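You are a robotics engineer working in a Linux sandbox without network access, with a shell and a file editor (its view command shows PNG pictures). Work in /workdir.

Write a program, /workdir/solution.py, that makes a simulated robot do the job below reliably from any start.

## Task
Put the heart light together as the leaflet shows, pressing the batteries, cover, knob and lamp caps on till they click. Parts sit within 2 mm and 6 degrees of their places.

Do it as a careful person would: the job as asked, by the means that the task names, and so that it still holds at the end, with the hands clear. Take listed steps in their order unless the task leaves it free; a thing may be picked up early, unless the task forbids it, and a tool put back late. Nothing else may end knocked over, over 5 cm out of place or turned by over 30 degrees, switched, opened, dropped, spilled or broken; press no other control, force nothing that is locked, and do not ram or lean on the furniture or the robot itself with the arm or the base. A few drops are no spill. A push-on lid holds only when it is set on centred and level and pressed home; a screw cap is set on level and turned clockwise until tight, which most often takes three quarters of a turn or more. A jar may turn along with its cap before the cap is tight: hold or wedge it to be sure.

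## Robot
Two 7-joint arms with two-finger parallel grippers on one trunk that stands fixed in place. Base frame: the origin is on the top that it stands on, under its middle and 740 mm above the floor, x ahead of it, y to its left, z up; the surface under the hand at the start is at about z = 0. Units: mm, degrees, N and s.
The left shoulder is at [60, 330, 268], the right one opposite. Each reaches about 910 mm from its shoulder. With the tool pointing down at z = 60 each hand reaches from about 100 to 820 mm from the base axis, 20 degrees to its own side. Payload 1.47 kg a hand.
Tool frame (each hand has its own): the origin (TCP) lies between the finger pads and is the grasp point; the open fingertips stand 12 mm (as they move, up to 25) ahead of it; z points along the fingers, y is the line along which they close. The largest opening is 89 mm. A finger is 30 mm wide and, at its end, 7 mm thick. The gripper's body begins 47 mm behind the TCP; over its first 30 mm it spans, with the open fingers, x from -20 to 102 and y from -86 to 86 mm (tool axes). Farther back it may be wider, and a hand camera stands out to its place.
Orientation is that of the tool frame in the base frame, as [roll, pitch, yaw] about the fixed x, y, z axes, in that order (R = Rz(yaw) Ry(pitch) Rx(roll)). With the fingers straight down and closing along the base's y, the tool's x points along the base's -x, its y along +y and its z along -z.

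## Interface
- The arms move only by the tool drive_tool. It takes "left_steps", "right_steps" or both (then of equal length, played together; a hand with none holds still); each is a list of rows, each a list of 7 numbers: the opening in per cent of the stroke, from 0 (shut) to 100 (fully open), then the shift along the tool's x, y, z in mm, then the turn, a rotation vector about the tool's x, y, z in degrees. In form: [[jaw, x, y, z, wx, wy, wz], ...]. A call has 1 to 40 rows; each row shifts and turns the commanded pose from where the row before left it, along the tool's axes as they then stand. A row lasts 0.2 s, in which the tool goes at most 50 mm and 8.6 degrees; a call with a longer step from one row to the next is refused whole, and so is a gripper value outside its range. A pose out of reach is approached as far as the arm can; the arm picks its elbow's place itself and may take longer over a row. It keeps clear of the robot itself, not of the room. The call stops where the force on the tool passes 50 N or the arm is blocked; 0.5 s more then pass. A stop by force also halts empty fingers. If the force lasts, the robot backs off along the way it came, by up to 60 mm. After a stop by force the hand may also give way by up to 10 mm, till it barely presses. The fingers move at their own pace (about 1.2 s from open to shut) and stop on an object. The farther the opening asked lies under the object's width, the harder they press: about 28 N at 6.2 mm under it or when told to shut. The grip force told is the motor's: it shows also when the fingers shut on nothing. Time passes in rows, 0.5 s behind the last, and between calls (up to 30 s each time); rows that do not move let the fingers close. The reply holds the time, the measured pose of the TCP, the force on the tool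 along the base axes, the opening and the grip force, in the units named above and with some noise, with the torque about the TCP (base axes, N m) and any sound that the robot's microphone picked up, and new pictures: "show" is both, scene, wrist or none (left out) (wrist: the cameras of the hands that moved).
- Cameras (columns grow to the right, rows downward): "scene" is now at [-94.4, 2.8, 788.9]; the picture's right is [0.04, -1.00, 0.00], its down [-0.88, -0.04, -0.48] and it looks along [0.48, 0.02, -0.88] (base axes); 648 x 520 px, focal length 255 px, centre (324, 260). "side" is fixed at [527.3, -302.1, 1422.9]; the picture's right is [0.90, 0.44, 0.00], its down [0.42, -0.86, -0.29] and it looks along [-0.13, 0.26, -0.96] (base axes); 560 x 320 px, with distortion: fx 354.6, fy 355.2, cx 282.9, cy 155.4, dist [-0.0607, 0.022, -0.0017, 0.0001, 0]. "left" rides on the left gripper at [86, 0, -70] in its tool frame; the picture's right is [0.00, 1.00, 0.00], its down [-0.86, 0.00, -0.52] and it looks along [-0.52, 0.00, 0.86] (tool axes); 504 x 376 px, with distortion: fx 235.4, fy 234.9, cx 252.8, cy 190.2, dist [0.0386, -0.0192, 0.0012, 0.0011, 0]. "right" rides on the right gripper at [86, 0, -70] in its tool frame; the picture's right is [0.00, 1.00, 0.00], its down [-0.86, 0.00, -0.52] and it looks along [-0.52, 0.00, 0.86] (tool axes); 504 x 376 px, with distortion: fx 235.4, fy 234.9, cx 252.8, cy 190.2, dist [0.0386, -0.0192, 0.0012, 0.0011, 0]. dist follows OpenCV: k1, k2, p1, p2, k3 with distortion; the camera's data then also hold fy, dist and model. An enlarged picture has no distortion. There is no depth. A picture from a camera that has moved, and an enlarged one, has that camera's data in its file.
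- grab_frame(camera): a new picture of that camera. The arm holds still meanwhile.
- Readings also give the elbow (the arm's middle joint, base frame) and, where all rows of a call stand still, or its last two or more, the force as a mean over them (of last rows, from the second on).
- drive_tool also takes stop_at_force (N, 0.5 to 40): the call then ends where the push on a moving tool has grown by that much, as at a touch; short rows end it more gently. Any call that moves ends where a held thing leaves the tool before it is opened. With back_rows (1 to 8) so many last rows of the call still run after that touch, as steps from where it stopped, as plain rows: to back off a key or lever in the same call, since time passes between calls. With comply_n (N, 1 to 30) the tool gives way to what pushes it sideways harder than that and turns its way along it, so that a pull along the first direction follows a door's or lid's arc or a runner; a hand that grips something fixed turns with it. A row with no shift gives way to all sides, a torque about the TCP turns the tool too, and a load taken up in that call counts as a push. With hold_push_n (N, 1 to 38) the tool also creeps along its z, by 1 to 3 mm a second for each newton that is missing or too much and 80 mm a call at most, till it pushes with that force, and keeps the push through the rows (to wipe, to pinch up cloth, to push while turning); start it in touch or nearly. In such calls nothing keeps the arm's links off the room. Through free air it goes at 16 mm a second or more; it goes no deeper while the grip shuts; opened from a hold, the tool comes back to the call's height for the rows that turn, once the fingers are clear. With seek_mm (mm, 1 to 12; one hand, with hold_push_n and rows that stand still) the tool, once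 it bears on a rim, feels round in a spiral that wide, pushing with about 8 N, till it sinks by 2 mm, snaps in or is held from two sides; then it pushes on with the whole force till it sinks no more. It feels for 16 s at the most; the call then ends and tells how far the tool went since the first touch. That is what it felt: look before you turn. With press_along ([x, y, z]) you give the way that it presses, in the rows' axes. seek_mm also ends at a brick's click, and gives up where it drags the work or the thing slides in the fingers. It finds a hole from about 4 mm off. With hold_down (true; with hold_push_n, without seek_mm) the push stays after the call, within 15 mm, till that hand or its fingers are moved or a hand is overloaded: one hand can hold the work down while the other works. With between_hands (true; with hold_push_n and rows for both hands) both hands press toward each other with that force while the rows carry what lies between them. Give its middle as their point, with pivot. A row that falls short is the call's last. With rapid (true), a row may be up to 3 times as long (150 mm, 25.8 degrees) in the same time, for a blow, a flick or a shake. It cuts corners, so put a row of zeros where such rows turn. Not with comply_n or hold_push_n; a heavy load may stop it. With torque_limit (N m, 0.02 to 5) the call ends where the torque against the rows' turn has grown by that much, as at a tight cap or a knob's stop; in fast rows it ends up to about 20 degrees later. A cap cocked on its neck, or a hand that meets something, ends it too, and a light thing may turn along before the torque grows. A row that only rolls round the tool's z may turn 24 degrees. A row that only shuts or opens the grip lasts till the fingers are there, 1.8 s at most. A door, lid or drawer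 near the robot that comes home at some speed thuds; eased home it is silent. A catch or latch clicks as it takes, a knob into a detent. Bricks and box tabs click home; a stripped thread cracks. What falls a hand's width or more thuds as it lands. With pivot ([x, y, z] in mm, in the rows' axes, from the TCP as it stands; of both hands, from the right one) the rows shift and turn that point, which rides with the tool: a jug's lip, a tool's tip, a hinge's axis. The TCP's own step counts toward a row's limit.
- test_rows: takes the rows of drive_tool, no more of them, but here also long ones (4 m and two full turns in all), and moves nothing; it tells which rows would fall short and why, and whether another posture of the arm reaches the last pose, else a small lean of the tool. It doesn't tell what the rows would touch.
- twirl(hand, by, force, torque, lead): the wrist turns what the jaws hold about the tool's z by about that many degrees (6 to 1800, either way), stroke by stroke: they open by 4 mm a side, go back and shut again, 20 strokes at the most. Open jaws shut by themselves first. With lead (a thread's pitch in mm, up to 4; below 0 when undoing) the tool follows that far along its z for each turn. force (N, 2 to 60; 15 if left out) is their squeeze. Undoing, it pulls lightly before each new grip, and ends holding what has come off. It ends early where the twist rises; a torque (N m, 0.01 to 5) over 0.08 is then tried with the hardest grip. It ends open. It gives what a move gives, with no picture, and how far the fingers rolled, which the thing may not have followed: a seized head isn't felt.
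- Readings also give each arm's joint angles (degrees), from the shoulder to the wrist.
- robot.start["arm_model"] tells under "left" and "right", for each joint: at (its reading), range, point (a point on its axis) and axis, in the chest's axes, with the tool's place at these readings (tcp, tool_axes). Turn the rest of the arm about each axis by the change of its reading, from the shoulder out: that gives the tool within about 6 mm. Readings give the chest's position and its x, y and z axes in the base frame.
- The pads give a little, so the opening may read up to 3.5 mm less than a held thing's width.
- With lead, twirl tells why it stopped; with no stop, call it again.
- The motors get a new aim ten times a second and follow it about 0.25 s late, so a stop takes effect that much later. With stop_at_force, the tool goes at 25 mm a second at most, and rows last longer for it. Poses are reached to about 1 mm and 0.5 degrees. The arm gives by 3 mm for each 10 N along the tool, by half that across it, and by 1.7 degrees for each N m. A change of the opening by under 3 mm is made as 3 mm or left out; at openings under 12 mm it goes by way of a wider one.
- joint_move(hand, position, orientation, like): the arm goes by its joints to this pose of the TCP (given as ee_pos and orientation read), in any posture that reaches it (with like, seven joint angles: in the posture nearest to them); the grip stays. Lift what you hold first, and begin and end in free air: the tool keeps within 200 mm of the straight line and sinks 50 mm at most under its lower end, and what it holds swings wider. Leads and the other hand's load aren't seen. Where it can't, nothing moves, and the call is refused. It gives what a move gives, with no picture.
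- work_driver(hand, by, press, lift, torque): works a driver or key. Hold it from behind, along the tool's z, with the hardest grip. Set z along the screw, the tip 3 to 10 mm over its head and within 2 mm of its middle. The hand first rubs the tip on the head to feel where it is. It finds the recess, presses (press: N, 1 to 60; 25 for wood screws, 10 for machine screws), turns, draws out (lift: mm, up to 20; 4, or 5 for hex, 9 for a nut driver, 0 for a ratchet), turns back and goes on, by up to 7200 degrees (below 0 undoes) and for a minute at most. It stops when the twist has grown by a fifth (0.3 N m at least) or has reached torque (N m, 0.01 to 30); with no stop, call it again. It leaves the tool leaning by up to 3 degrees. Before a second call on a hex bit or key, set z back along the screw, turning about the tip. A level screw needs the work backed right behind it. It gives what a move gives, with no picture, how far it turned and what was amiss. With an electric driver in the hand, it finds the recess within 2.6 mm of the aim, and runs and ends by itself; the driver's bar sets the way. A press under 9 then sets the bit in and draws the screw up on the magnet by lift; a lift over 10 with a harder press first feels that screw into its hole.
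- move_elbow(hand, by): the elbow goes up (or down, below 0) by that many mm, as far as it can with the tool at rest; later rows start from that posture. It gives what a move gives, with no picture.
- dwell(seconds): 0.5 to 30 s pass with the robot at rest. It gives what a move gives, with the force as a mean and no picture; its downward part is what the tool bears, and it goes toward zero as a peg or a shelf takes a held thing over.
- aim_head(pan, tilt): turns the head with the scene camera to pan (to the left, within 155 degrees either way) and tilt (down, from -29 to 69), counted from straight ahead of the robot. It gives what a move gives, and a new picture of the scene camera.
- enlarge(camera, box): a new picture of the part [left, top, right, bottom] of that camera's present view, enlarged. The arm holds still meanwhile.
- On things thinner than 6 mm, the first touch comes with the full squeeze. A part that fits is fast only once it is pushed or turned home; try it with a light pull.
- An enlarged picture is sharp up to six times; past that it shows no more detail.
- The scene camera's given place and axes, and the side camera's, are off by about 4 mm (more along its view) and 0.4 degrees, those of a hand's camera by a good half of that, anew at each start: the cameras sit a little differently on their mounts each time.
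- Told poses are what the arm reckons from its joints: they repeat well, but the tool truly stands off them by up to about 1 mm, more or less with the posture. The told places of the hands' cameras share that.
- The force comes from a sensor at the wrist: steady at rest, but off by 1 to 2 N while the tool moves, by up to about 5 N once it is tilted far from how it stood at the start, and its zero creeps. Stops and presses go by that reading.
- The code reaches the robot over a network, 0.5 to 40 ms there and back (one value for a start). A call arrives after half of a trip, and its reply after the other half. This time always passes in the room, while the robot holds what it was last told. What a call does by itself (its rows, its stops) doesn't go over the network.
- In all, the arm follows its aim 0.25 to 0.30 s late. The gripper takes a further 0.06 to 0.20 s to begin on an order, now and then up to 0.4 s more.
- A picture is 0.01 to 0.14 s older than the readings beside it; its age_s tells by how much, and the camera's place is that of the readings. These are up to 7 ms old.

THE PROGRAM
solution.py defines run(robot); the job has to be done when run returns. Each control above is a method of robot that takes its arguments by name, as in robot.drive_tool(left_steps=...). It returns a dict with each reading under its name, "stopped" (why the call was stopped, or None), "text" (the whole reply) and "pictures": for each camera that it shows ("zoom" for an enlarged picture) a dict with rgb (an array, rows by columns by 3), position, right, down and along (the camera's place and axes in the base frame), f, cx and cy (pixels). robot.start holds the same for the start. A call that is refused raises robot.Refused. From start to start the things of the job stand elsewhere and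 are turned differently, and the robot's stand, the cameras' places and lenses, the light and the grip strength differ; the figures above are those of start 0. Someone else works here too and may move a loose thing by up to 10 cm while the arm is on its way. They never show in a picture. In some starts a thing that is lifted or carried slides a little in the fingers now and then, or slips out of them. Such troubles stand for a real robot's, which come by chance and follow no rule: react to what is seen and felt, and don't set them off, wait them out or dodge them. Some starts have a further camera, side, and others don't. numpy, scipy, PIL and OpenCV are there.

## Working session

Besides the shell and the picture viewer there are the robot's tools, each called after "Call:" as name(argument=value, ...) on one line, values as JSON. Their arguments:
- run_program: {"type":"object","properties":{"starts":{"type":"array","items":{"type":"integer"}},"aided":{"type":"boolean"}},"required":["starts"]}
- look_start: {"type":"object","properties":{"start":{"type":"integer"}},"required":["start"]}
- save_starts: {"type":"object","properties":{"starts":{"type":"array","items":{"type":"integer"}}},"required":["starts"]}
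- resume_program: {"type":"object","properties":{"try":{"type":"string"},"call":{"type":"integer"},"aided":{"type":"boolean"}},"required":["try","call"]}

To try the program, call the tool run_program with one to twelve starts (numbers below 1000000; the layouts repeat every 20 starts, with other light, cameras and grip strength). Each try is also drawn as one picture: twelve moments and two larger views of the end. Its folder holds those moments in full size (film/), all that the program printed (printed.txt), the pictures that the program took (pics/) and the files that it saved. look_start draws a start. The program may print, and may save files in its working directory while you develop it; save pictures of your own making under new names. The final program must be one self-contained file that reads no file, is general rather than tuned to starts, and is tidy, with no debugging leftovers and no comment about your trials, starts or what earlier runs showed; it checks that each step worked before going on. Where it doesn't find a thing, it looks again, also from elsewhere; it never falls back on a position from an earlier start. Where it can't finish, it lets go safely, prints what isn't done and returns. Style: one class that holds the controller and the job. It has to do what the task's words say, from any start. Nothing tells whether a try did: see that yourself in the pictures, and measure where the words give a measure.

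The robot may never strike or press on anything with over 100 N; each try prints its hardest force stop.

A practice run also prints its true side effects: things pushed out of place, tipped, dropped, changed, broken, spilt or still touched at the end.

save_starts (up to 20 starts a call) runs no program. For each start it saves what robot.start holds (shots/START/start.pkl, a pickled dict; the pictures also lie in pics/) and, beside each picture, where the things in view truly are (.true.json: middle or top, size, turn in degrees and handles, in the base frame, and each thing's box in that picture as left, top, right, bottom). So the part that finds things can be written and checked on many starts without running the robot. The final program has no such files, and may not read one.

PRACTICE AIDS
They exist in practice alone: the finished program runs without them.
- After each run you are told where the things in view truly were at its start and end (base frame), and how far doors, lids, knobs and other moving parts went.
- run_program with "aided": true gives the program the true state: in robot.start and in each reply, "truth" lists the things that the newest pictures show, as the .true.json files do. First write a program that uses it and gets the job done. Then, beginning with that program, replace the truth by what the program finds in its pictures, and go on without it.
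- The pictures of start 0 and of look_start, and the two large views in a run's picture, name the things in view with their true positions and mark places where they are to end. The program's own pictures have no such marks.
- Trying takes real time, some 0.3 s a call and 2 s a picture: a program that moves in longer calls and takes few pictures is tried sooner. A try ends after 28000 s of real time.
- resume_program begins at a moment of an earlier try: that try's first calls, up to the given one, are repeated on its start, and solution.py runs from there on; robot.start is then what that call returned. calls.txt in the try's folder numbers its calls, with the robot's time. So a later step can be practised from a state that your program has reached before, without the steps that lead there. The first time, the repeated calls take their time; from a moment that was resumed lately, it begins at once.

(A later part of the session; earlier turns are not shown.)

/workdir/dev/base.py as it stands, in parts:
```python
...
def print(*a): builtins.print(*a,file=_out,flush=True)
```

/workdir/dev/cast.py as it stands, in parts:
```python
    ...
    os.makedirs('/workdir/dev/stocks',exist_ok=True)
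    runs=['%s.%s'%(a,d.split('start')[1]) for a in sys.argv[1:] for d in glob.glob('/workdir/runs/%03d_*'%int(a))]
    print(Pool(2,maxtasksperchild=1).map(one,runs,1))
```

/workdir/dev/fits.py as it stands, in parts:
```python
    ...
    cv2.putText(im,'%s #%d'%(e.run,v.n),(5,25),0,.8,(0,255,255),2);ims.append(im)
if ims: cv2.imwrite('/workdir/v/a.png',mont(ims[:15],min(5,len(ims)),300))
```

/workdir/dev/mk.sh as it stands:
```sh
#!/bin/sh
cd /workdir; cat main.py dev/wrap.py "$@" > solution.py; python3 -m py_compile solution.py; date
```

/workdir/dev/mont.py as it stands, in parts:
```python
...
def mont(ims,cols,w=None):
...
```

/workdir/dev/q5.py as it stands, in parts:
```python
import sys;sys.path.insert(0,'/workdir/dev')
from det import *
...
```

Call:
run_program(starts=[100,101,102,103,104,105,106,107,108,109,110,111])

```text
start 100: the program ran to its end; ended at 1030 s after 753 calls; force stops 0; side effects: none; picture: runs/027_start100/film.png
truly, at the start (base frame, mm): lamp board middle [400.0, 32.0, 21.0], turned -90.0 degrees; red card heart middle [419.0, 285.0, 17.0], turned -90.0 degrees; silver card heart middle [418.0, -225.0, 17.0], turned -90.0 degrees; orange battery middle [436.0, 413.0, 11.0], turned -24.0 degrees; orange battery middle [452.0, 465.0, 11.0], turned -173.0 degrees; pink battery cover middle [345.0, -377.0, 21.0], turned -90.0 degrees; black knob middle [480.0, -365.0, 14.0], turned 37.0 degrees; red lamp cap middle [156.0, 281.0, 10.0], turned 149.0 degrees; red lamp cap middle [271.0, -399.0, 16.0], turned 4.0 degrees; white lamp cap middle [305.0, -141.0, 16.0], turned -95.0 degrees; white lamp cap middle [233.0, -328.0, 16.0], turned 159.0 degrees; white lamp cap middle [218.0, 393.0, 10.0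], turned 175.0 degrees; white lamp cap middle [176.0, 337.0, 10.0], turned 173.0 degrees; yellow lamp cap middle [303.0, 447.0, 16.0], turned -117.0 degrees; yellow lamp cap middle [283.0, -208.0, 16.0], turned 138.0 degrees; yellow lamp cap middle [284.0, 344.0, 16.0], turned 1.0 degrees
truly, at the end (base frame, mm): lamp board middle [400.0, 33.0, 21.0], turned -90.0 degrees; red card heart middle [399.0, 33.0, 25.0], turned -90.0 degrees; silver card heart middle [399.0, 32.0, 30.0], turned -90.0 degrees; orange battery middle [419.0, 33.0, 31.0], turned -89.0 degrees; orange battery middle [393.0, 33.0, 31.0], turned -90.0 degrees; pink battery cover middle [406.0, 33.0, 37.0], turned -90.0 degrees; black knob middle [322.0, -56.0, 33.0], turned 78.0 degrees; red lamp cap middle [322.0, 32.0, 43.0], turned 112.0 degrees; red lamp cap middle [450.0, 33.0, 43.0], turned 63.0 degrees; white lamp cap middle [361.0, 68.0, 43.0], turned -33.0 degrees; white lamp cap middle [451.0, 112.0, 43.0], turned -140.0 degrees; white lamp cap middle [362.0, -4.0, 43.0], turned 34.0 degrees; white lamp cap middle [452.0, -46.0, 43.0], turned 105.0 degrees; yellow lamp cap middle [475.0, 73.0, 43.0], turned -173.0 degrees; yellow lamp cap middle [402.0, -39.0, 43.0], turned 160.0 degrees; yellow lamp cap middle [401.0, 105.0, 43.0], turned -38.0 degrees
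cover: it is not where it was seen; looking again.
The heart light is put together.

start 101: the program ran to its end; ended at 879 s after 625 calls; force stops 1, the hardest at 55 N; side effects: none; picture: runs/027_start101/film.png
truly, at the start (base frame, mm): lamp board middle [354.0, -84.0, 21.0], turned -90.0 degrees; red card heart middle [419.0, 185.0, 17.0], turned -90.0 degrees; silver card heart middle [418.0, -325.0, 17.0], turned -90.0 degrees; orange battery middle [369.0, 312.0, 11.0], turned 1.0 degrees; orange battery middle [243.0, 411.0, 5.0], turned -140.0 degrees; pink battery cover middle [373.0, -507.0, 21.0], turned -136.0 degrees; black knob middle [468.0, -494.0, 14.0], turned -95.0 degrees; red lamp cap middle [274.0, 174.0, 16.0], turned 151.0 degrees; red lamp cap middle [286.0, -505.0, 16.0], turned 146.0 degrees; white lamp cap middle [269.0, -381.0, 16.0], turned 41.0 degrees; white lamp cap middle [234.0, -430.0, 16.0], turned 162.0 degrees; white lamp cap middle [265.0, 280.0, 16.0], turned -90.0 degrees; white lamp cap middle [136.0, 105.0, 10.0], turned -13.0 degrees; yellow lamp cap middle [443.0, 327.0, 16.0], turned 3.0 degrees; yellow lamp cap middle [290.0, -440.0, 16.0], turned 84.0 degrees; yellow lamp cap middle [124.0, 175.0, 10.0], turned -131.0 degrees
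truly, at the end (base frame, mm): lamp board middle [354.0, -83.0, 21.0], turned -90.0 degrees; red card heart middle [354.0, -83.0, 25.0], turned -90.0 degrees; silver card heart middle [353.0, -84.0, 30.0], turned -90.0 degrees; orange battery middle [373.0, -83.0, 31.0], turned -90.0 degrees; orange battery middle [347.0, -83.0, 31.0], turned -90.0 degrees; pink battery cover middle [360.0, -83.0, 37.0], turned -90.0 degrees; black knob middle [276.0, -171.0, 33.0], turned -62.0 degrees; red lamp cap middle [404.0, -83.0, 43.0], turned 50.0 degrees; red lamp cap middle [276.0, -83.0, 43.0], turned -134.0 degrees; white lamp cap middle [316.0, -119.0, 43.0], turned 80.0 degrees; white lamp cap middle [406.0, -162.0, 43.0], turned -81.0 degrees; white lamp cap middle [406.0, -4.0, 43.0], turned -110.0 degrees; white lamp cap middle [316.0, -47.0, 43.0], turned -130.0 degrees; yellow lamp cap middle [430.0, -43.0, 43.0], turned -55.0 degrees; yellow lamp cap middle [430.0, -123.0, 43.0], turned 147.0 degrees; yellow lamp cap middle [356.0, -11.0, 43.0], turned -152.0 degrees
knob: it is not where it was seen; looking again.
knob: it is not where it was seen; looking again.
white cap: the fingers met something on their way down; looking again.
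white cap: the fingers met something on their way down; looking again.
The heart light is put together.

start 102: the program ran to its end; ended at 1191 s after 851 calls; force stops 0; side effects: none; picture: runs/027_start102/film.png
truly, at the start (base frame, mm): lamp board middle [253.0, -76.0, 21.0], turned -86.0 degrees; red card heart middle [325.0, 186.0, 17.0], turned -89.0 degrees; silver card heart middle [318.0, -325.0, 17.0], turned -90.0 degrees; orange battery middle [244.0, 339.0, 12.0], turned -89.0 degrees; orange battery middle [387.0, 372.0, 11.0], turned -178.0 degrees; pink battery cover middle [247.0, -531.0, 19.0], turned 118.0 degrees; black knob middle [319.0, -528.0, 8.0], turned -116.0 degrees; red lamp cap middle [83.0, 219.0, 10.0], turned 51.0 degrees; red lamp cap middle [169.0, -514.0, 16.0], turned -2.0 degrees; white lamp cap middle [193.0, -262.0, 16.0], turned 150.0 degrees; white lamp cap middle [160.0, 298.0, 16.0], turned -99.0 degrees; white lamp cap middle [57.0, 148.0, 10.0], turned -165.0 degrees; yellow lamp cap middle [200.0, 352.0, 16.0], turned -62.0 degrees; yellow lamp cap middle [305.0, -463.0, 16.0], turned -104.0 degrees; yellow lamp cap middle [41.0, 205.0, 10.0], turned -130.0 degrees; yellow lamp cap middle [165.0, -310.0, 16.0], turned -90.0 degrees
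truly, at the end (base frame, mm): lamp board middle [253.0, -76.0, 21.0], turned -86.0 degrees; red card heart middle [252.0, -77.0, 25.0], turned -86.0 degrees; silver card heart middle [252.0, -77.0, 30.0], turned -86.0 degrees; orange battery middle [246.0, -77.0, 31.0], turned -86.0 degrees; orange battery middle [272.0, -75.0, 31.0], turned -87.0 degrees; pink battery cover middle [259.0, -76.0, 37.0], turned -86.0 degrees; black knob middle [182.0, -170.0, 33.0], turned 24.0 degrees; red lamp cap middle [176.0, -82.0, 43.0], turned -60.0 degrees; red lamp cap middle [303.0, -73.0, 43.0], turned 39.0 degrees; white lamp cap middle [218.0, -115.0, 43.0], turned 110.0 degrees; white lamp cap middle [300.0, 6.0, 43.0], turned 83.0 degrees; white lamp cap middle [213.0, -43.0, 43.0], turned -112.0 degrees; white lamp cap middle [311.0, -152.0, 43.0], turned 135.0 degrees; yellow lamp cap middle [326.0, -31.0, 43.0], turned -165.0 degrees; yellow lamp cap middle [332.0, -111.0, 43.0], turned -24.0 degrees; yellow lamp cap middle [250.0, -4.0, 43.0], turned 90.0 degrees
knob: the arm was stopped on its way; looking again.
The heart light is put together.

start 103: the program ran to its end; ended at 978 s after 677 calls; force stops 0; side effects: none; picture: runs/027_start103/film.png
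truly, at the start (base frame, mm): lamp board middle [359.0, 28.0, 21.0], turned -9.0 degrees; red card heart middle [369.0, 285.0, 17.0], turned -90.0 degrees; silver card heart middle [368.0, -225.0, 17.0], turned -90.0 degrees; orange battery middle [315.0, 447.0, 13.0], turned 9.0 degrees; orange battery middle [408.0, 470.0, 11.0], turned 129.0 degrees; pink battery cover middle [311.0, -380.0, 21.0], turned -63.0 degrees; black knob middle [396.0, -427.0, 8.0], turned 135.0 degrees; red lamp cap middle [86.0, 228.0, 10.0], turned 35.0 degrees; red lamp cap middle [466.0, -468.0, 10.0], turned 13.0 degrees; white lamp cap middle [215.0, -155.0, 16.0], turned -90.0 degrees; white lamp cap middle [244.0, -292.0, 16.0], turned -128.0 degrees; white lamp cap middle [215.0, 380.0, 16.0], turned -90.0 degrees; white lamp cap middle [238.0, 267.0, 16.0], turned 44.0 degrees; yellow lamp cap middle [201.0, 428.0, 16.0], turned -57.0 degrees; yellow lamp cap middle [232.0, -249.0, 16.0], turned 41.0 degrees; yellow lamp cap middle [135.0, 249.0, 10.0], turned -23.0 degrees
truly, at the end (base frame, mm): lamp board middle [359.0, 28.0, 21.0], turned -9.0 degrees; red card heart middle [358.0, 27.0, 25.0], turned -10.0 degrees; silver card heart middle [358.0, 27.0, 30.0], turned -9.0 degrees; orange battery middle [357.0, 21.0, 31.0], turned -9.0 degrees; orange battery middle [362.0, 47.0, 31.0], turned -9.0 degrees; pink battery cover middle [360.0, 34.0, 37.0], turned -10.0 degrees; black knob middle [433.0, -63.0, 33.0], turned 95.0 degrees; red lamp cap middle [367.0, 77.0, 43.0], turned 16.0 degrees; red lamp cap middle [346.0, -49.0, 43.0], turned 61.0 degrees; white lamp cap middle [388.0, -15.0, 43.0], turned -51.0 degrees; white lamp cap middle [317.0, -3.0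, 43.0], turned -147.0 degrees; white lamp cap middle [445.0, 66.0, 43.0], turned -78.0 degrees; white lamp cap middle [289.0, 92.0, 43.0], turned 24.0 degrees; yellow lamp cap middle [332.0, 110.0, 43.0], turned -121.0 degrees; yellow lamp cap middle [288.0, 42.0, 43.0], turned 80.0 degrees; yellow lamp cap middle [411.0, 96.0, 43.0], turned 33.0 degrees
The heart light is put together.

start 104: the program ran to its end; ended at 762 s after 523 calls; force stops 0; side effects: none; picture: runs/027_start104/film.png
truly, at the start (base frame, mm): lamp board middle [382.0, -123.0, 21.0], turned -92.0 degrees; red card heart middle [419.0, 135.0, 17.0], turned -90.0 degrees; silver card heart middle [418.0, -375.0, 17.0], turned -90.0 degrees; orange battery middle [276.0, 292.0, 11.0], turned -164.0 degrees; orange battery middle [453.0, 303.0, 11.0], turned 119.0 degrees; pink battery cover middle [409.0, -554.0, 21.0], turned -3.0 degrees; black knob middle [494.0, -579.0, 8.0], turned -46.0 degrees; red lamp cap middle [186.0, 176.0, 10.0], turned -87.0 degrees; red lamp cap middle [327.0, -578.0, 10.0], turned -163.0 degrees; white lamp cap middle [265.0, -305.0, 16.0], turned -90.0 degrees; white lamp cap middle [265.0, -470.0, 16.0], turned -90.0 degrees; white lamp cap middle [279.0, 242.0, 16.0], turned -73.0 degrees; white lamp cap middle [273.0, 183.0, 16.0], turned -10.0 degrees; yellow lamp cap middle [380.0, 336.0, 10.0], turned -12.0 degrees; yellow lamp cap middle [278.0, -432.0, 16.0], turned 88.0 degrees; yellow lamp cap middle [79.0, 81.0, 10.0], turned 103.0 degrees
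truly, at the end (base frame, mm): lamp board middle [382.0, -123.0, 21.0], turned -92.0 degrees; red card heart middle [381.0, -123.0, 25.0], turned -92.0 degrees; silver card heart middle [381.0, -124.0, 30.0], turned -92.0 degrees; orange battery middle [375.0, -123.0, 31.0], turned -92.0 degrees; orange battery middle [401.0, -124.0, 31.0], turned -92.0 degrees; pink battery cover middle [388.0, -124.0, 37.0], turned 89.0 degrees; black knob middle [301.0, -209.0, 33.0], turned 94.0 degrees; red lamp cap middle [304.0, -121.0, 43.0], turned -127.0 degrees; red lamp cap middle [432.0, -125.0, 43.0], turned -63.0 degrees; white lamp cap middle [343.0, -158.0, 43.0], turned -90.0 degrees; white lamp cap middle [437.0, -46.0, 43.0], turned 32.0 degrees; white lamp cap middle [345.0, -86.0, 43.0], turned -9.0 degrees; white lamp cap middle [432.0, -204.0, 43.0], turned -50.0 degrees; yellow lamp cap middle [459.0, -86.0, 43.0], turned 7.0 degrees; yellow lamp cap middle [382.0, -195.0, 43.0], turned 149.0 degrees; yellow lamp cap middle [457.0, -166.0, 43.0], turned 42.0 degrees
red cap: it is not where it was seen; looking again.
The heart light is put together.

start 105: the program ran to its end; ended at 982 s after 751 calls; force stops 0; side effects: none; picture: runs/027_start105/film.png
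truly, at the start (base frame, mm): lamp board middle [408.0, -118.0, 21.0], turned -96.0 degrees; red card heart middle [427.0, 140.0, 17.0], turned -88.0 degrees; silver card heart middle [418.0, -375.0, 17.0], turned -90.0 degrees; orange battery middle [478.0, 276.0, 11.0], turned 54.0 degrees; orange battery middle [479.0, 340.0, 10.0], turned 66.0 degrees; pink battery cover middle [350.0, -564.0, 21.0], turned 72.0 degrees; black knob middle [513.0, -541.0, 14.0], turned -146.0 degrees; red lamp cap middle [257.0, 152.0, 16.0], turned 89.0 degrees; red lamp cap middle [424.0, -520.0, 16.0], turned -106.0 degrees; white lamp cap middle [272.0, -323.0, 16.0], turned -79.0 degrees; white lamp cap middle [241.0, -473.0, 16.0], turned 93.0 degrees; white lamp cap middle [219.0, 223.0, 10.0], turned -137.0 degrees; white lamp cap middle [185.0, 105.0, 10.0], turned -89.0 degrees; yellow lamp cap middle [235.0, 283.0, 16.0], turned 142.0 degrees; yellow lamp cap middle [292.0, -439.0, 16.0], turned -176.0 degrees; yellow lamp cap middle [169.0, 45.0, 10.0], turned 161.0 degrees
truly, at the end (base frame, mm): lamp board middle [408.0, -118.0, 21.0], turned -96.0 degrees; red card heart middle [406.0, -117.0, 25.0], turned -96.0 degrees; silver card heart middle [407.0, -119.0, 30.0], turned -96.0 degrees; orange battery middle [426.0, -120.0, 31.0], turned -96.0 degrees; orange battery middle [401.0, -117.0, 31.0], turned -96.0 degrees; pink battery cover middle [413.0, -119.0, 37.0], turned 84.0 degrees; black knob middle [321.0, -197.0, 33.0], turned -85.0 degrees; red lamp cap middle [330.0, -110.0, 43.0], turned 69.0 degrees; red lamp cap middle [457.0, -123.0, 43.0], turned -106.0 degrees; white lamp cap middle [366.0, -150.0, 43.0], turned -99.0 degrees; white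 lamp cap middle [451.0, -202.0, 43.0], turned -4.0 degrees; white lamp cap middle [467.0, -45.0, 43.0], turned -82.0 degrees; white lamp cap middle [373.0, -78.0, 43.0], turned -109.0 degrees; yellow lamp cap middle [487.0, -86.0, 43.0], turned 111.0 degrees; yellow lamp cap middle [479.0, -166.0, 43.0], turned -117.0 degrees; yellow lamp cap middle [417.0, -47.0, 43.0], turned 121.0 degrees
knob: it is not where it was seen; looking again.
knob: it is not where it was seen; looking again.
knob: it is not where it was seen; looking again.
knob: it is not where it was seen; looking again.
knob: it is not where it was seen; looking again.
knob: it is not where it was seen; looking again.
The heart light is put together.

start 106: the program ran to its end; ended at 1744 s after 1871 calls; force stops 0; side effects: none; picture: runs/027_start106/film.png
truly, at the start (base frame, mm): lamp board middle [345.0, -27.0, 21.0], turned -174.0 degrees; red card heart middle [369.0, 235.0, 17.0], turned -90.0 degrees; silver card heart middle [368.0, -275.0, 17.0], turned -90.0 degrees; orange battery middle [343.0, 415.0, 11.0], turned 156.0 degrees; orange battery middle [238.0, 465.0, 5.0], turned -48.0 degrees; pink battery cover middle [295.0, -427.0, 21.0], turned -90.0 degrees; black knob middle [394.0, -451.0, 14.0], turned -60.0 degrees; red lamp cap middle [229.0, 180.0, 16.0], turned 174.0 degrees; red lamp cap middle [231.0, -451.0, 16.0], turned -76.0 degrees; white lamp cap middle [237.0, -216.0, 16.0], turned -49.0 degrees; white lamp cap middle [215.0, -370.0, 16.0], turned -90.0 degrees; white lamp cap middle [214.0, 347.0, 16.0], turned -111.0 degrees; white lamp cap middle [185.0, 270.0, 16.0], turned 40.0 degrees; yellow lamp cap middle [258.0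, 407.0, 16.0], turned -62.0 degrees; yellow lamp cap middle [215.0, -315.0, 16.0], turned -90.0 degrees; yellow lamp cap middle [37.0, 201.0, 10.0], turned -48.0 degrees
truly, at the end (base frame, mm): lamp board middle [346.0, -27.0, 21.0], turned -174.0 degrees; red card heart middle [345.0, -26.0, 25.0], turned -174.0 degrees; silver card heart middle [346.0, -26.0, 30.0], turned -174.0 degrees; orange battery middle [348.0, -46.0, 31.0], turned -173.0 degrees; orange battery middle [345.0, -20.0, 31.0], turned -174.0 degrees; pink battery cover middle [347.0, -33.0, 37.0], turned 6.0 degrees; black knob middle [250.0, 41.0, 33.0], turned 41.0 degrees; red lamp cap middle [337.0, 51.0, 43.0], turned 164.0 degrees; red lamp cap middle [352.0, -77.0, 43.0], turned 24.0 degrees; white lamp cap middle [306.0, 7.0, 43.0], turned 10.0 degrees; white lamp cap middle [273.0, -87.0, 43.0], turned -88.0 degrees; white lamp cap middle [430.0, -70.0, 43.0], turned -170.0 degrees; white lamp cap middle [378.0, 15.0, 43.0], turned 17.0 degrees; yellow lamp cap middle [315.0, -107.0, 43.0], turned -10.0 degrees; yellow lamp cap middle [275.0, -37.0, 43.0], turned -90.0 degrees; yellow lamp cap middle [418.0, -21.0, 43.0], turned 132.0 degrees
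red cap: it is not where it was seen; looking again.
yellow cap: neither hand can get at it; looking again.
yellow cap: neither hand can get at it; looking again.
yellow cap: it is not where it was seen; looking again.
yellow cap: it is not where it was seen; looking again.
yellow cap: it is nowhere to be seen; looking again.
yellow cap: neither hand can get at it; looking again.
yellow cap: neither hand can get at it; looking again.
yellow cap: it is not where it was seen; looking again.
yellow cap: it is not where it was seen; looking again.
yellow cap: it is nowhere to be seen; looking again.
yellow cap: neither hand can get at it; looking again.
yellow cap: neither hand can get at it; looking again.
yellow cap: it is not where it was seen; looking again.
yellow cap: it is not where it was seen; looking again.
yellow cap: it is nowhere to be seen; looking again.
yellow cap: neither hand can get at it; looking again.
yellow cap: neither hand can get at it; looking again.
yellow cap: it is not where it was seen; looking again.
yellow cap: it is not where it was seen; looking again.
yellow cap: it is nowhere to be seen; looking again.
The heart light is put together.

start 107: the program ran to its end; ended at 766 s after 534 calls; force stops 0; side effects: none; picture: runs/027_start107/film.png
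truly, at the start (base frame, mm): lamp board middle [397.0, -114.0, 21.0], turned -91.0 degrees; red card heart middle [419.0, 135.0, 17.0], turned -90.0 degrees; silver card heart middle [418.0, -375.0, 17.0], turned -90.0 degrees; orange battery middle [492.0, 317.0, 11.0], turned 22.0 degrees; orange battery middle [382.0, 314.0, 12.0], turned -59.0 degrees; pink battery cover middle [418.0, -555.0, 21.0], turned 137.0 degrees; black knob middle [512.0, -562.0, 14.0], turned 31.0 degrees; red lamp cap middle [171.0, 53.0, 10.0], turned -15.0 degrees; red lamp cap middle [336.0, -578.0, 10.0], turned -133.0 degrees; white lamp cap middle [265.0, -305.0, 16.0], turned -90.0 degrees; white lamp cap middle [280.0, -483.0, 16.0], turned 2.0 degrees; white lamp cap middle [244.0, 216.0, 16.0], turned -155.0 degrees; white lamp cap middle [285.0, 113.0, 16.0], turned 147.0 degrees; yellow lamp cap middle [436.0, 320.0, 16.0], turned -27.0 degrees; yellow lamp cap middle [278.0, -433.0, 16.0], turned -72.0 degrees; yellow lamp cap middle [261.0, 47.0, 16.0], turned 85.0 degrees
truly, at the end (base frame, mm): lamp board middle [397.0, -114.0, 21.0], turned -91.0 degrees; red card heart middle [397.0, -114.0, 25.0], turned -91.0 degrees; silver card heart middle [396.0, -114.0, 30.0], turned -91.0 degrees; orange battery middle [416.0, -114.0, 31.0], turned -91.0 degrees; orange battery middle [390.0, -114.0, 31.0], turned -91.0 degrees; pink battery cover middle [403.0, -114.0, 37.0], turned -91.0 degrees; black knob middle [318.0, -201.0, 33.0], turned 90.0 degrees; red lamp cap middle [319.0, -113.0, 43.0], turned -55.0 degrees; red lamp cap middle [447.0, -115.0, 43.0], turned -33.0 degrees; white lamp cap middle [448.0, -194.0, 43.0], turned -91.0 degrees; white lamp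 cap middle [451.0, -36.0, 43.0], turned 71.0 degrees; white lamp cap middle [360.0, -77.0, 43.0], turned 105.0 degrees; white lamp cap middle [359.0, -149.0, 43.0], turned 88.0 degrees; yellow lamp cap middle [473.0, -155.0, 43.0], turned -76.0 degrees; yellow lamp cap middle [398.0, -186.0, 43.0], turned -12.0 degrees; yellow lamp cap middle [401.0, -42.0, 43.0], turned 85.0 degrees
white cap: it is not where it was seen; looking again.
white cap: it is not where it was seen; looking again.
The heart light is put together.

start 108: the program ran to its end; ended at 927 s after 656 calls; force stops 0; side effects: none; picture: runs/027_start108/film.png
truly, at the start (base frame, mm): lamp board middle [382.0, -61.0, 21.0], turned -90.0 degrees; red card heart middle [419.0, 185.0, 17.0], turned -90.0 degrees; silver card heart middle [419.0, -325.0, 17.0], turned -90.0 degrees; orange battery middle [301.0, 370.0, 11.0], turned 159.0 degrees; orange battery middle [465.0, 330.0, 11.0], turned -138.0 degrees; pink battery cover middle [345.0, -477.0, 21.0], turned -90.0 degrees; black knob middle [459.0, -494.0, 14.0], turned 14.0 degrees; red lamp cap middle [183.0, 190.0, 10.0], turned 68.0 degrees; red lamp cap middle [265.0, -475.0, 16.0], turned -90.0 degrees; white lamp cap middle [265.0, -255.0, 16.0], turned -90.0 degrees; white lamp cap middle [538.0, -294.0, 14.0], turned 77.0 degrees; white lamp cap middle [291.0, 284.0, 16.0], turned -18.0 degrees; white lamp cap middle [217.0, 136.0, 13.0], turned -135.0 degrees; yellow lamp cap middle [231.0, 369.0, 16.0], turned -137.0 degrees; yellow lamp cap middle [265.0, -365.0, 16.0], turned -90.0 degrees; yellow lamp cap middle [92.0, 226.0, 10.0], turned -61.0 degrees
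truly, at the end (base frame, mm): lamp board middle [382.0, -61.0, 21.0], turned -90.0 degrees; red card heart middle [380.0, -61.0, 25.0], turned -90.0 degrees; silver card heart middle [381.0, -61.0, 30.0], turned -90.0 degrees; orange battery middle [375.0, -61.0, 31.0], turned -90.0 degrees; orange battery middle [401.0, -61.0, 31.0], turned -90.0 degrees; pink battery cover middle [388.0, -61.0, 37.0], turned -90.0 degrees; black knob middle [304.0, -149.0, 33.0], turned 74.0 degrees; red lamp cap middle [304.0, -61.0, 43.0], turned 28.0 degrees; red lamp cap middle [432.0, -61.0, 43.0], turned -70.0 degrees; white lamp cap middle [433.0, 18.0, 43.0], turned -90.0 degrees; white lamp cap middle [434.0, -140.0, 43.0], turned -84.0 degrees; white lamp cap middle [344.0, -97.0, 43.0], turned -119.0 degrees; white lamp cap middle [344.0, -25.0, 43.0], turned -176.0 degrees; yellow lamp cap middle [458.0, -20.0, 43.0], turned 163.0 degrees; yellow lamp cap middle [458.0, -100.0, 43.0], turned -93.0 degrees; yellow lamp cap middle [383.0, 11.0, 43.0], turned -80.0 degrees
white cap: it is not where it was seen; looking again.
The heart light is put together.

start 109: the program ran to its end; ended at 874 s after 624 calls; force stops 0; side effects: none; picture: runs/027_start109/film.png
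truly, at the start (base frame, mm): lamp board middle [410.0, -62.0, 21.0], turned -87.0 degrees; red card heart middle [419.0, 185.0, 17.0], turned -90.0 degrees; silver card heart middle [418.0, -325.0, 17.0], turned -90.0 degrees; orange battery middle [235.0, 365.0, 11.0], turned 80.0 degrees; orange battery middle [433.0, 313.0, 11.0], turned -9.0 degrees; pink battery cover middle [310.0, -513.0, 21.0], turned 15.0 degrees; black knob middle [388.0, -528.0, 8.0], turned 101.0 degrees; red lamp cap middle [235.0, 104.0, 16.0], turned 130.0 degrees; red lamp cap middle [217.0, -511.0, 10.0], turned 137.0 degrees; white lamp cap middle [265.0, -255.0, 16.0], turned -90.0 degrees; white lamp cap middle [452.0, -457.0, 16.0], turned 120.0 degrees; white lamp cap middle [248.0, 270.0, 16.0], turned -96.0 degrees; white lamp cap middle [174.0, 168.0, 10.0], turned -22.0 degrees; yellow lamp cap middle [279.0, 386.0, 13.0], turned 51.0 degrees; yellow lamp cap middle [265.0, -365.0, 16.0], turned -90.0 degrees; yellow lamp cap middle [219.0, 181.0, 13.0], turned 54.0 degrees
truly, at the end (base frame, mm): lamp board middle [410.0, -62.0, 21.0], turned -87.0 degrees; red card heart middle [410.0, -61.0, 25.0], turned -87.0 degrees; silver card heart middle [410.0, -62.0, 30.0], turned -86.0 degrees; orange battery middle [403.0, -62.0, 31.0], turned -86.0 degrees; orange battery middle [429.0, -60.0, 31.0], turned -87.0 degrees; pink battery cover middle [416.0, -61.0, 37.0], turned 93.0 degrees; black knob middle [338.0, -154.0, 33.0], turned -118.0 degrees; red lamp cap middle [460.0, -58.0, 43.0], turned 51.0 degrees; red lamp cap middle [332.0, -66.0, 43.0], turned 178.0 degrees; white lamp cap middle [375.0, -100.0, 43.0], turned -90.0 degrees; white lamp cap middle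 [467.0, -137.0, 43.0], turned 160.0 degrees; white lamp cap middle [457.0, 21.0, 43.0], turned -138.0 degrees; white lamp cap middle [370.0, -28.0, 43.0], turned -103.0 degrees; yellow lamp cap middle [408.0, 10.0, 43.0], turned 45.0 degrees; yellow lamp cap middle [484.0, -17.0, 43.0], turned -53.0 degrees; yellow lamp cap middle [489.0, -97.0, 43.0], turned 44.0 degrees
The heart light is put together.

start 110: the program ran to its end; ended at 850 s after 575 calls; force stops 0; side effects: none; picture: runs/027_start110/film.png
truly, at the start (base frame, mm): lamp board middle [394.0, -73.0, 21.0], turned -93.0 degrees; red card heart middle [419.0, 185.0, 17.0], turned -90.0 degrees; silver card heart middle [418.0, -325.0, 17.0], turned -90.0 degrees; orange battery middle [235.0, 360.0, 11.0], turned -16.0 degrees; orange battery middle [385.0, 372.0, 11.0], turned -156.0 degrees; pink battery cover middle [368.0, -483.0, 21.0], turned -162.0 degrees; black knob middle [498.0, -528.0, 8.0], turned -31.0 degrees; red lamp cap middle [266.0, 122.0, 16.0], turned 28.0 degrees; red lamp cap middle [243.0, -525.0, 13.0], turned -48.0 degrees; white lamp cap middle [265.0, -255.0, 16.0], turned -90.0 degrees; white lamp cap middle [303.0, -279.0, 16.0], turned -8.0 degrees; white lamp cap middle [213.0, 283.0, 10.0], turned 122.0 degrees; white lamp cap middle [195.0, 122.0, 10.0], turned -102.0 degrees; yellow lamp cap middle [460.0, 369.0, 16.0], turned 119.0 degrees; yellow lamp cap middle [265.0, -365.0, 16.0], turned -90.0 degrees; yellow lamp cap middle [123.0, 161.0, 10.0], turned -162.0 degrees
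truly, at the end (base frame, mm): lamp board middle [394.0, -73.0, 21.0], turned -93.0 degrees; red card heart middle [392.0, -73.0, 25.0], turned -94.0 degrees; silver card heart middle [393.0, -73.0, 30.0], turned -93.0 degrees; orange battery middle [387.0, -73.0, 31.0], turned -94.0 degrees; orange battery middle [413.0, -74.0, 31.0], turned -94.0 degrees; pink battery cover middle [400.0, -73.0, 37.0], turned -93.0 degrees; black knob middle [311.0, -156.0, 33.0], turned 111.0 degrees; red lamp cap middle [316.0, -68.0, 43.0], turned 7.0 degrees; red lamp cap middle [444.0, -76.0, 43.0], turned -155.0 degrees; white lamp cap middle [354.0, -107.0, 43.0], turned -90.0 degrees; white lamp cap middle [441.0, -155.0, 43.0], turned 12.0 degrees; white lamp cap middle [451.0, 3.0, 43.0], turned -179.0 degrees; white lamp cap middle [358.0, -35.0, 43.0], turned -62.0 degrees; yellow lamp cap middle [472.0, -38.0, 43.0], turned 79.0 degrees; yellow lamp cap middle [392.0, -145.0, 43.0], turned -57.0 degrees; yellow lamp cap middle [400.0, -1.0, 43.0], turned 158.0 degrees
The heart light is put together.

start 111: the program ran to its end; ended at 975 s after 706 calls; force stops 0; side effects: none; picture: runs/027_start111/film.png
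truly, at the start (base frame, mm): lamp board middle [384.0, -73.0, 21.0], turned -84.0 degrees; red card heart middle [419.0, 185.0, 17.0], turned -90.0 degrees; silver card heart middle [418.0, -325.0, 17.0], turned -90.0 degrees; orange battery middle [285.0, 422.0, 5.0], turned 178.0 degrees; orange battery middle [364.0, 335.0, 11.0], turned 54.0 degrees; pink battery cover middle [499.0, -475.0, 21.0], turned 3.0 degrees; black knob middle [408.0, -481.0, 14.0], turned 172.0 degrees; red lamp cap middle [134.0, 150.0, 10.0], turned -105.0 degrees; red lamp cap middle [309.0, -567.0, 10.0], turned -2.0 degrees; white lamp cap middle [271.0, -241.0, 16.0], turned 46.0 degrees; white lamp cap middle [265.0, -420.0, 16.0], turned -90.0 degrees; white lamp cap middle [231.0, 276.0, 16.0], turned 24.0 degrees; white lamp cap middle [236.0, 139.0, 16.0], turned 144.0 degrees; yellow lamp cap middle [265.0, 335.0, 16.0], turned -90.0 degrees; yellow lamp cap middle [265.0, -365.0, 16.0], turned -90.0 degrees; yellow lamp cap middle [131.0, 208.0, 10.0], turned 95.0 degrees
truly, at the end (base frame, mm): lamp board middle [383.0, -73.0, 21.0], turned -84.0 degrees; red card heart middle [382.0, -73.0, 25.0], turned -84.0 degrees; silver card heart middle [383.0, -74.0, 30.0], turned -84.0 degrees; orange battery middle [376.0, -74.0, 31.0], turned -84.0 degrees; orange battery middle [402.0, -72.0, 31.0], turned -85.0 degrees; pink battery cover middle [389.0, -73.0, 37.0], turned 96.0 degrees; black knob middle [314.0, -169.0, 33.0], turned -146.0 degrees; red lamp cap middle [306.0, -81.0, 43.0], turned -125.0 degrees; red lamp cap middle [433.0, -68.0, 43.0], turned 133.0 degrees; white lamp cap middle [427.0, 10.0, 43.0], turned 67.0 degrees; white lamp cap middle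 [443.0, -147.0, 43.0], turned -133.0 degrees; white lamp cap middle [342.0, -41.0, 43.0], turned -75.0 degrees; white lamp cap middle [349.0, -113.0, 43.0], turned 104.0 degrees; yellow lamp cap middle [378.0, -2.0, 43.0], turned -130.0 degrees; yellow lamp cap middle [455.0, -26.0, 43.0], turned -123.0 degrees; yellow lamp cap middle [463.0, -106.0, 43.0], turned 118.0 degrees
knob: it is not where it was seen; looking again.
The heart light is put together.
```

```bash
cd /workdir; ls runs/027_start101 runs/027_start101/film; ls runs/027_start101/pics | head -5; head -c 900 runs/027_start101/calls.txt; cat dev/mont.py; python3 -c "
from PIL import Image; print(Image.open('runs/027_start101/film.png').size)"
```

```text
runs/027_start101:
calls.txt
film
film.png
pics
printed.txt
solution.py

runs/027_start101/film:
00_0s.png
01_40s.png
02_72s.png
03_110s.png
04_164s.png
05_206s.png
06_293s.png
07_369s.png
08_508s.png
09_700s.png
10_776s.png
11_879s.png
000_left.json
000_left.png
000_right.json
000_right.png
000_scene.json
1 1.2 s drive_tool
2 4.8 s joint_move
3 6.2 s drive_tool
4 9.9 s joint_move
5 9.9 s enlarge
6 10.3 s enlarge
7 10.9 s enlarge
8 11.6 s enlarge
9 12.3 s test_rows
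10 16.7 s drive_tool
11 16.7 s enlarge
12 16.8 s test_rows
13 21.2 s drive_tool
14 21.2 s enlarge
15 21.2 s test_rows
16 25.6 s drive_tool
17 25.6 s enlarge
18 27.9 s test_rows
19 34.7 s drive_tool
20 34.7 s test_rows
21 40.1 s drive_tool
22 40.1 s enlarge
23 40.2 s test_rows
24 44.6 s drive_tool
25 44.6 s enlarge
26 44.6 s test_rows
27 49.0 s drive_tool
28 49.0 s enlarge
29 51.4 s test_rows
30 51.5 s test_rows
31 56.3 s drive_tool
32 56.3 s enlarge
33 56.5 s enlarge
34 56.7 s test_rows
35 59.3 s drive_tool
36 59.3 s enlarge
37 59.5 s test_rows
38 65.5 s drive_tool
39 65.5 s enlarge
40 65.8 s test_rows
41 66.9 s drive_tool
42 69.7 s drive_tool
43 71.7 s drive_tool
44 73.0 s drive_tool
45 74.2 s drive_tool
46 74.3 s test_rows
47 import sys,cv2,numpy as np
def mont(ims,cols,w=None):
    if w: ims=[cv2.resize(i,(w,int(i.shape[0]*w/i.shape[1])),interpolation=cv2.INTER_AREA if w<i.shape[1] else cv2.INTER_CUBIC) for i in ims]
    H=max(i.shape[0] for i in ims);W=max(i.shape[1] for i in ims)
    rows=(len(ims)+cols-1)//cols
    o=np.zeros((rows*H,cols*W,3),np.uint8)
    for k,i in enumerate(ims):
        if i.ndim==2: i=cv2.cvtColor(i,cv2.COLOR_GRAY2BGR)
        o[k//cols*H:k//cols*H+i.shape[0],k%cols*W:k%cols*W+i.shape[1]]=i
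    return o
if __name__=='__main__':
    out,cols,w=sys.argv[1],int(sys.argv[2]),int(sys.argv[3])
    ims=[]
    for f in sys.argv[4:]:
        i=cv2.imread(f)
        if w: i=cv2.resize(i,(w,int(i.shape[0]*w/i.shape[1])),interpolation=cv2.INTER_AREA if w<i.shape[1] else cv2.INTER_CUBIC)
        p=f.split('/');t=(p[-3][-9:]+'/' if len(p)>2 else '')+p[-1][:-4]
        cv2.putText(i,t,(2,11),0,.4,(0,0,0),3);cv2.putText(i,t,(2,11),0,.4,(0,255,255),1)
        ims.append(i)
    cv2.imwrite(out,mont(ims,cols))
(1280, 1000)
```

View /workdir/runs/027_start106/film.png

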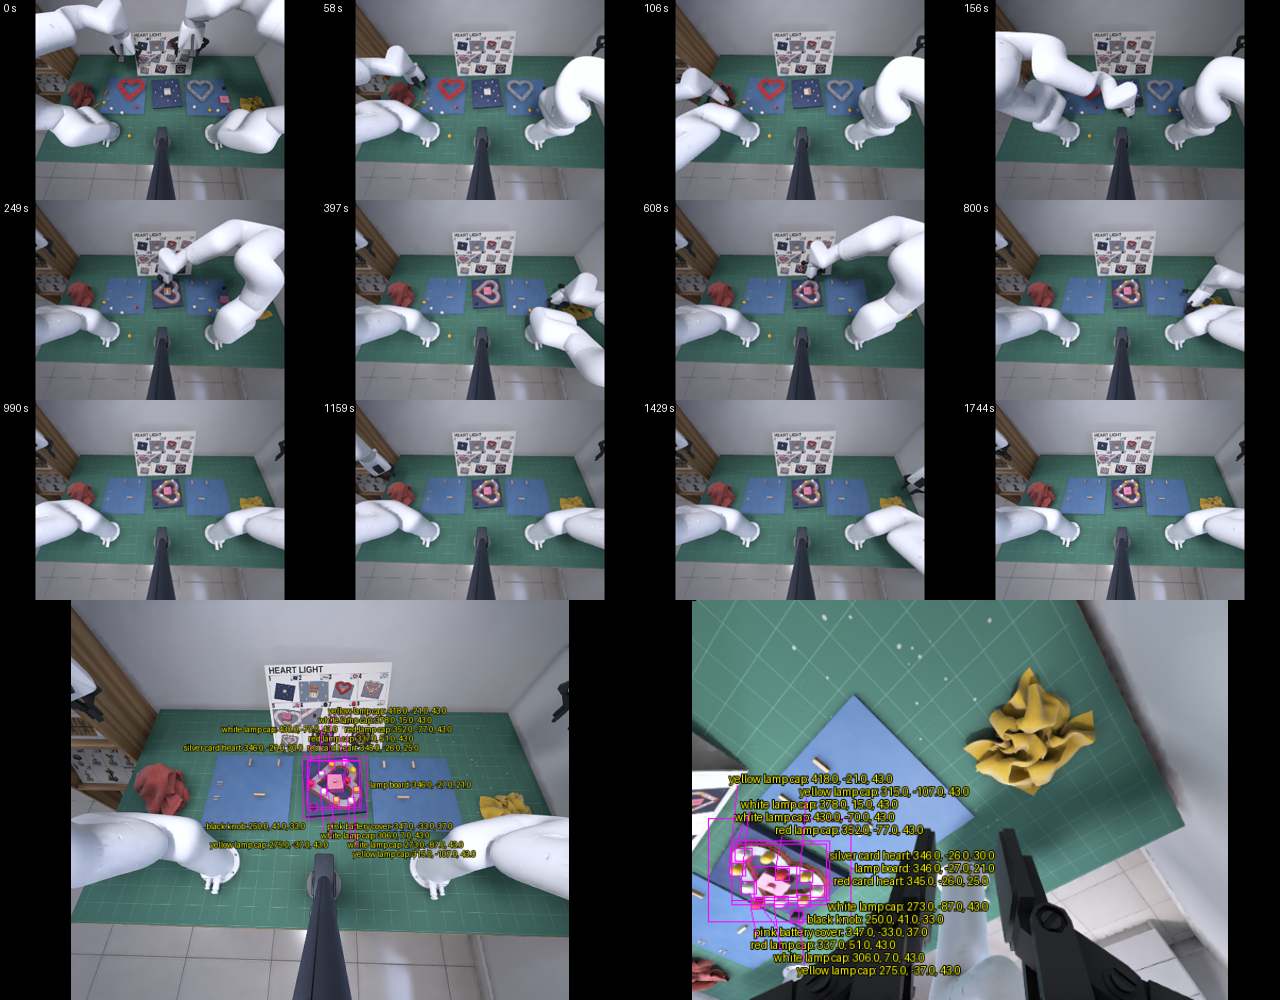

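```bash
cd /workdir && cat > dev/ends.py <<'EOF'
"""dev/ends.py RUN -> v/a.png : the board in each try's last film frame"""
import sys,glob,cv2,numpy as np
sys.path.insert(0,'/workdir/dev')
from mont import mont
ims=[]
for d in sorted(glob.glob('/workdir/runs/%03d_*'%int(sys.argv[1]))):
    i=cv2.imread(sorted(glob.glob(d+'/film/*'))[-1]);h,s,v=cv2.split(cv2.cvtColor(i,cv2.COLOR_BGR2HSV))
    m=cv2.blur(np.float32((h>150)&(h<174)&(s>50)&(v>120)),(15,15));x,y=cv2.minMaxLoc(m)[3]
    c=cv2.resize(i[max(y-48,0):y+52,max(x-55,0):x+55],(374,340),interpolation=cv2.INTER_CUBIC)
    cv2.putText(c,d.split('start')[1],(4,20),0,.7,(0,255,255),2);ims.append(c)
cv2.imwrite('/workdir/v/a.png',mont(ims,4))
EOF
python3 dev/ends.py 27; sh dev/mk.sh
```

```text
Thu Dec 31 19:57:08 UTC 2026
```

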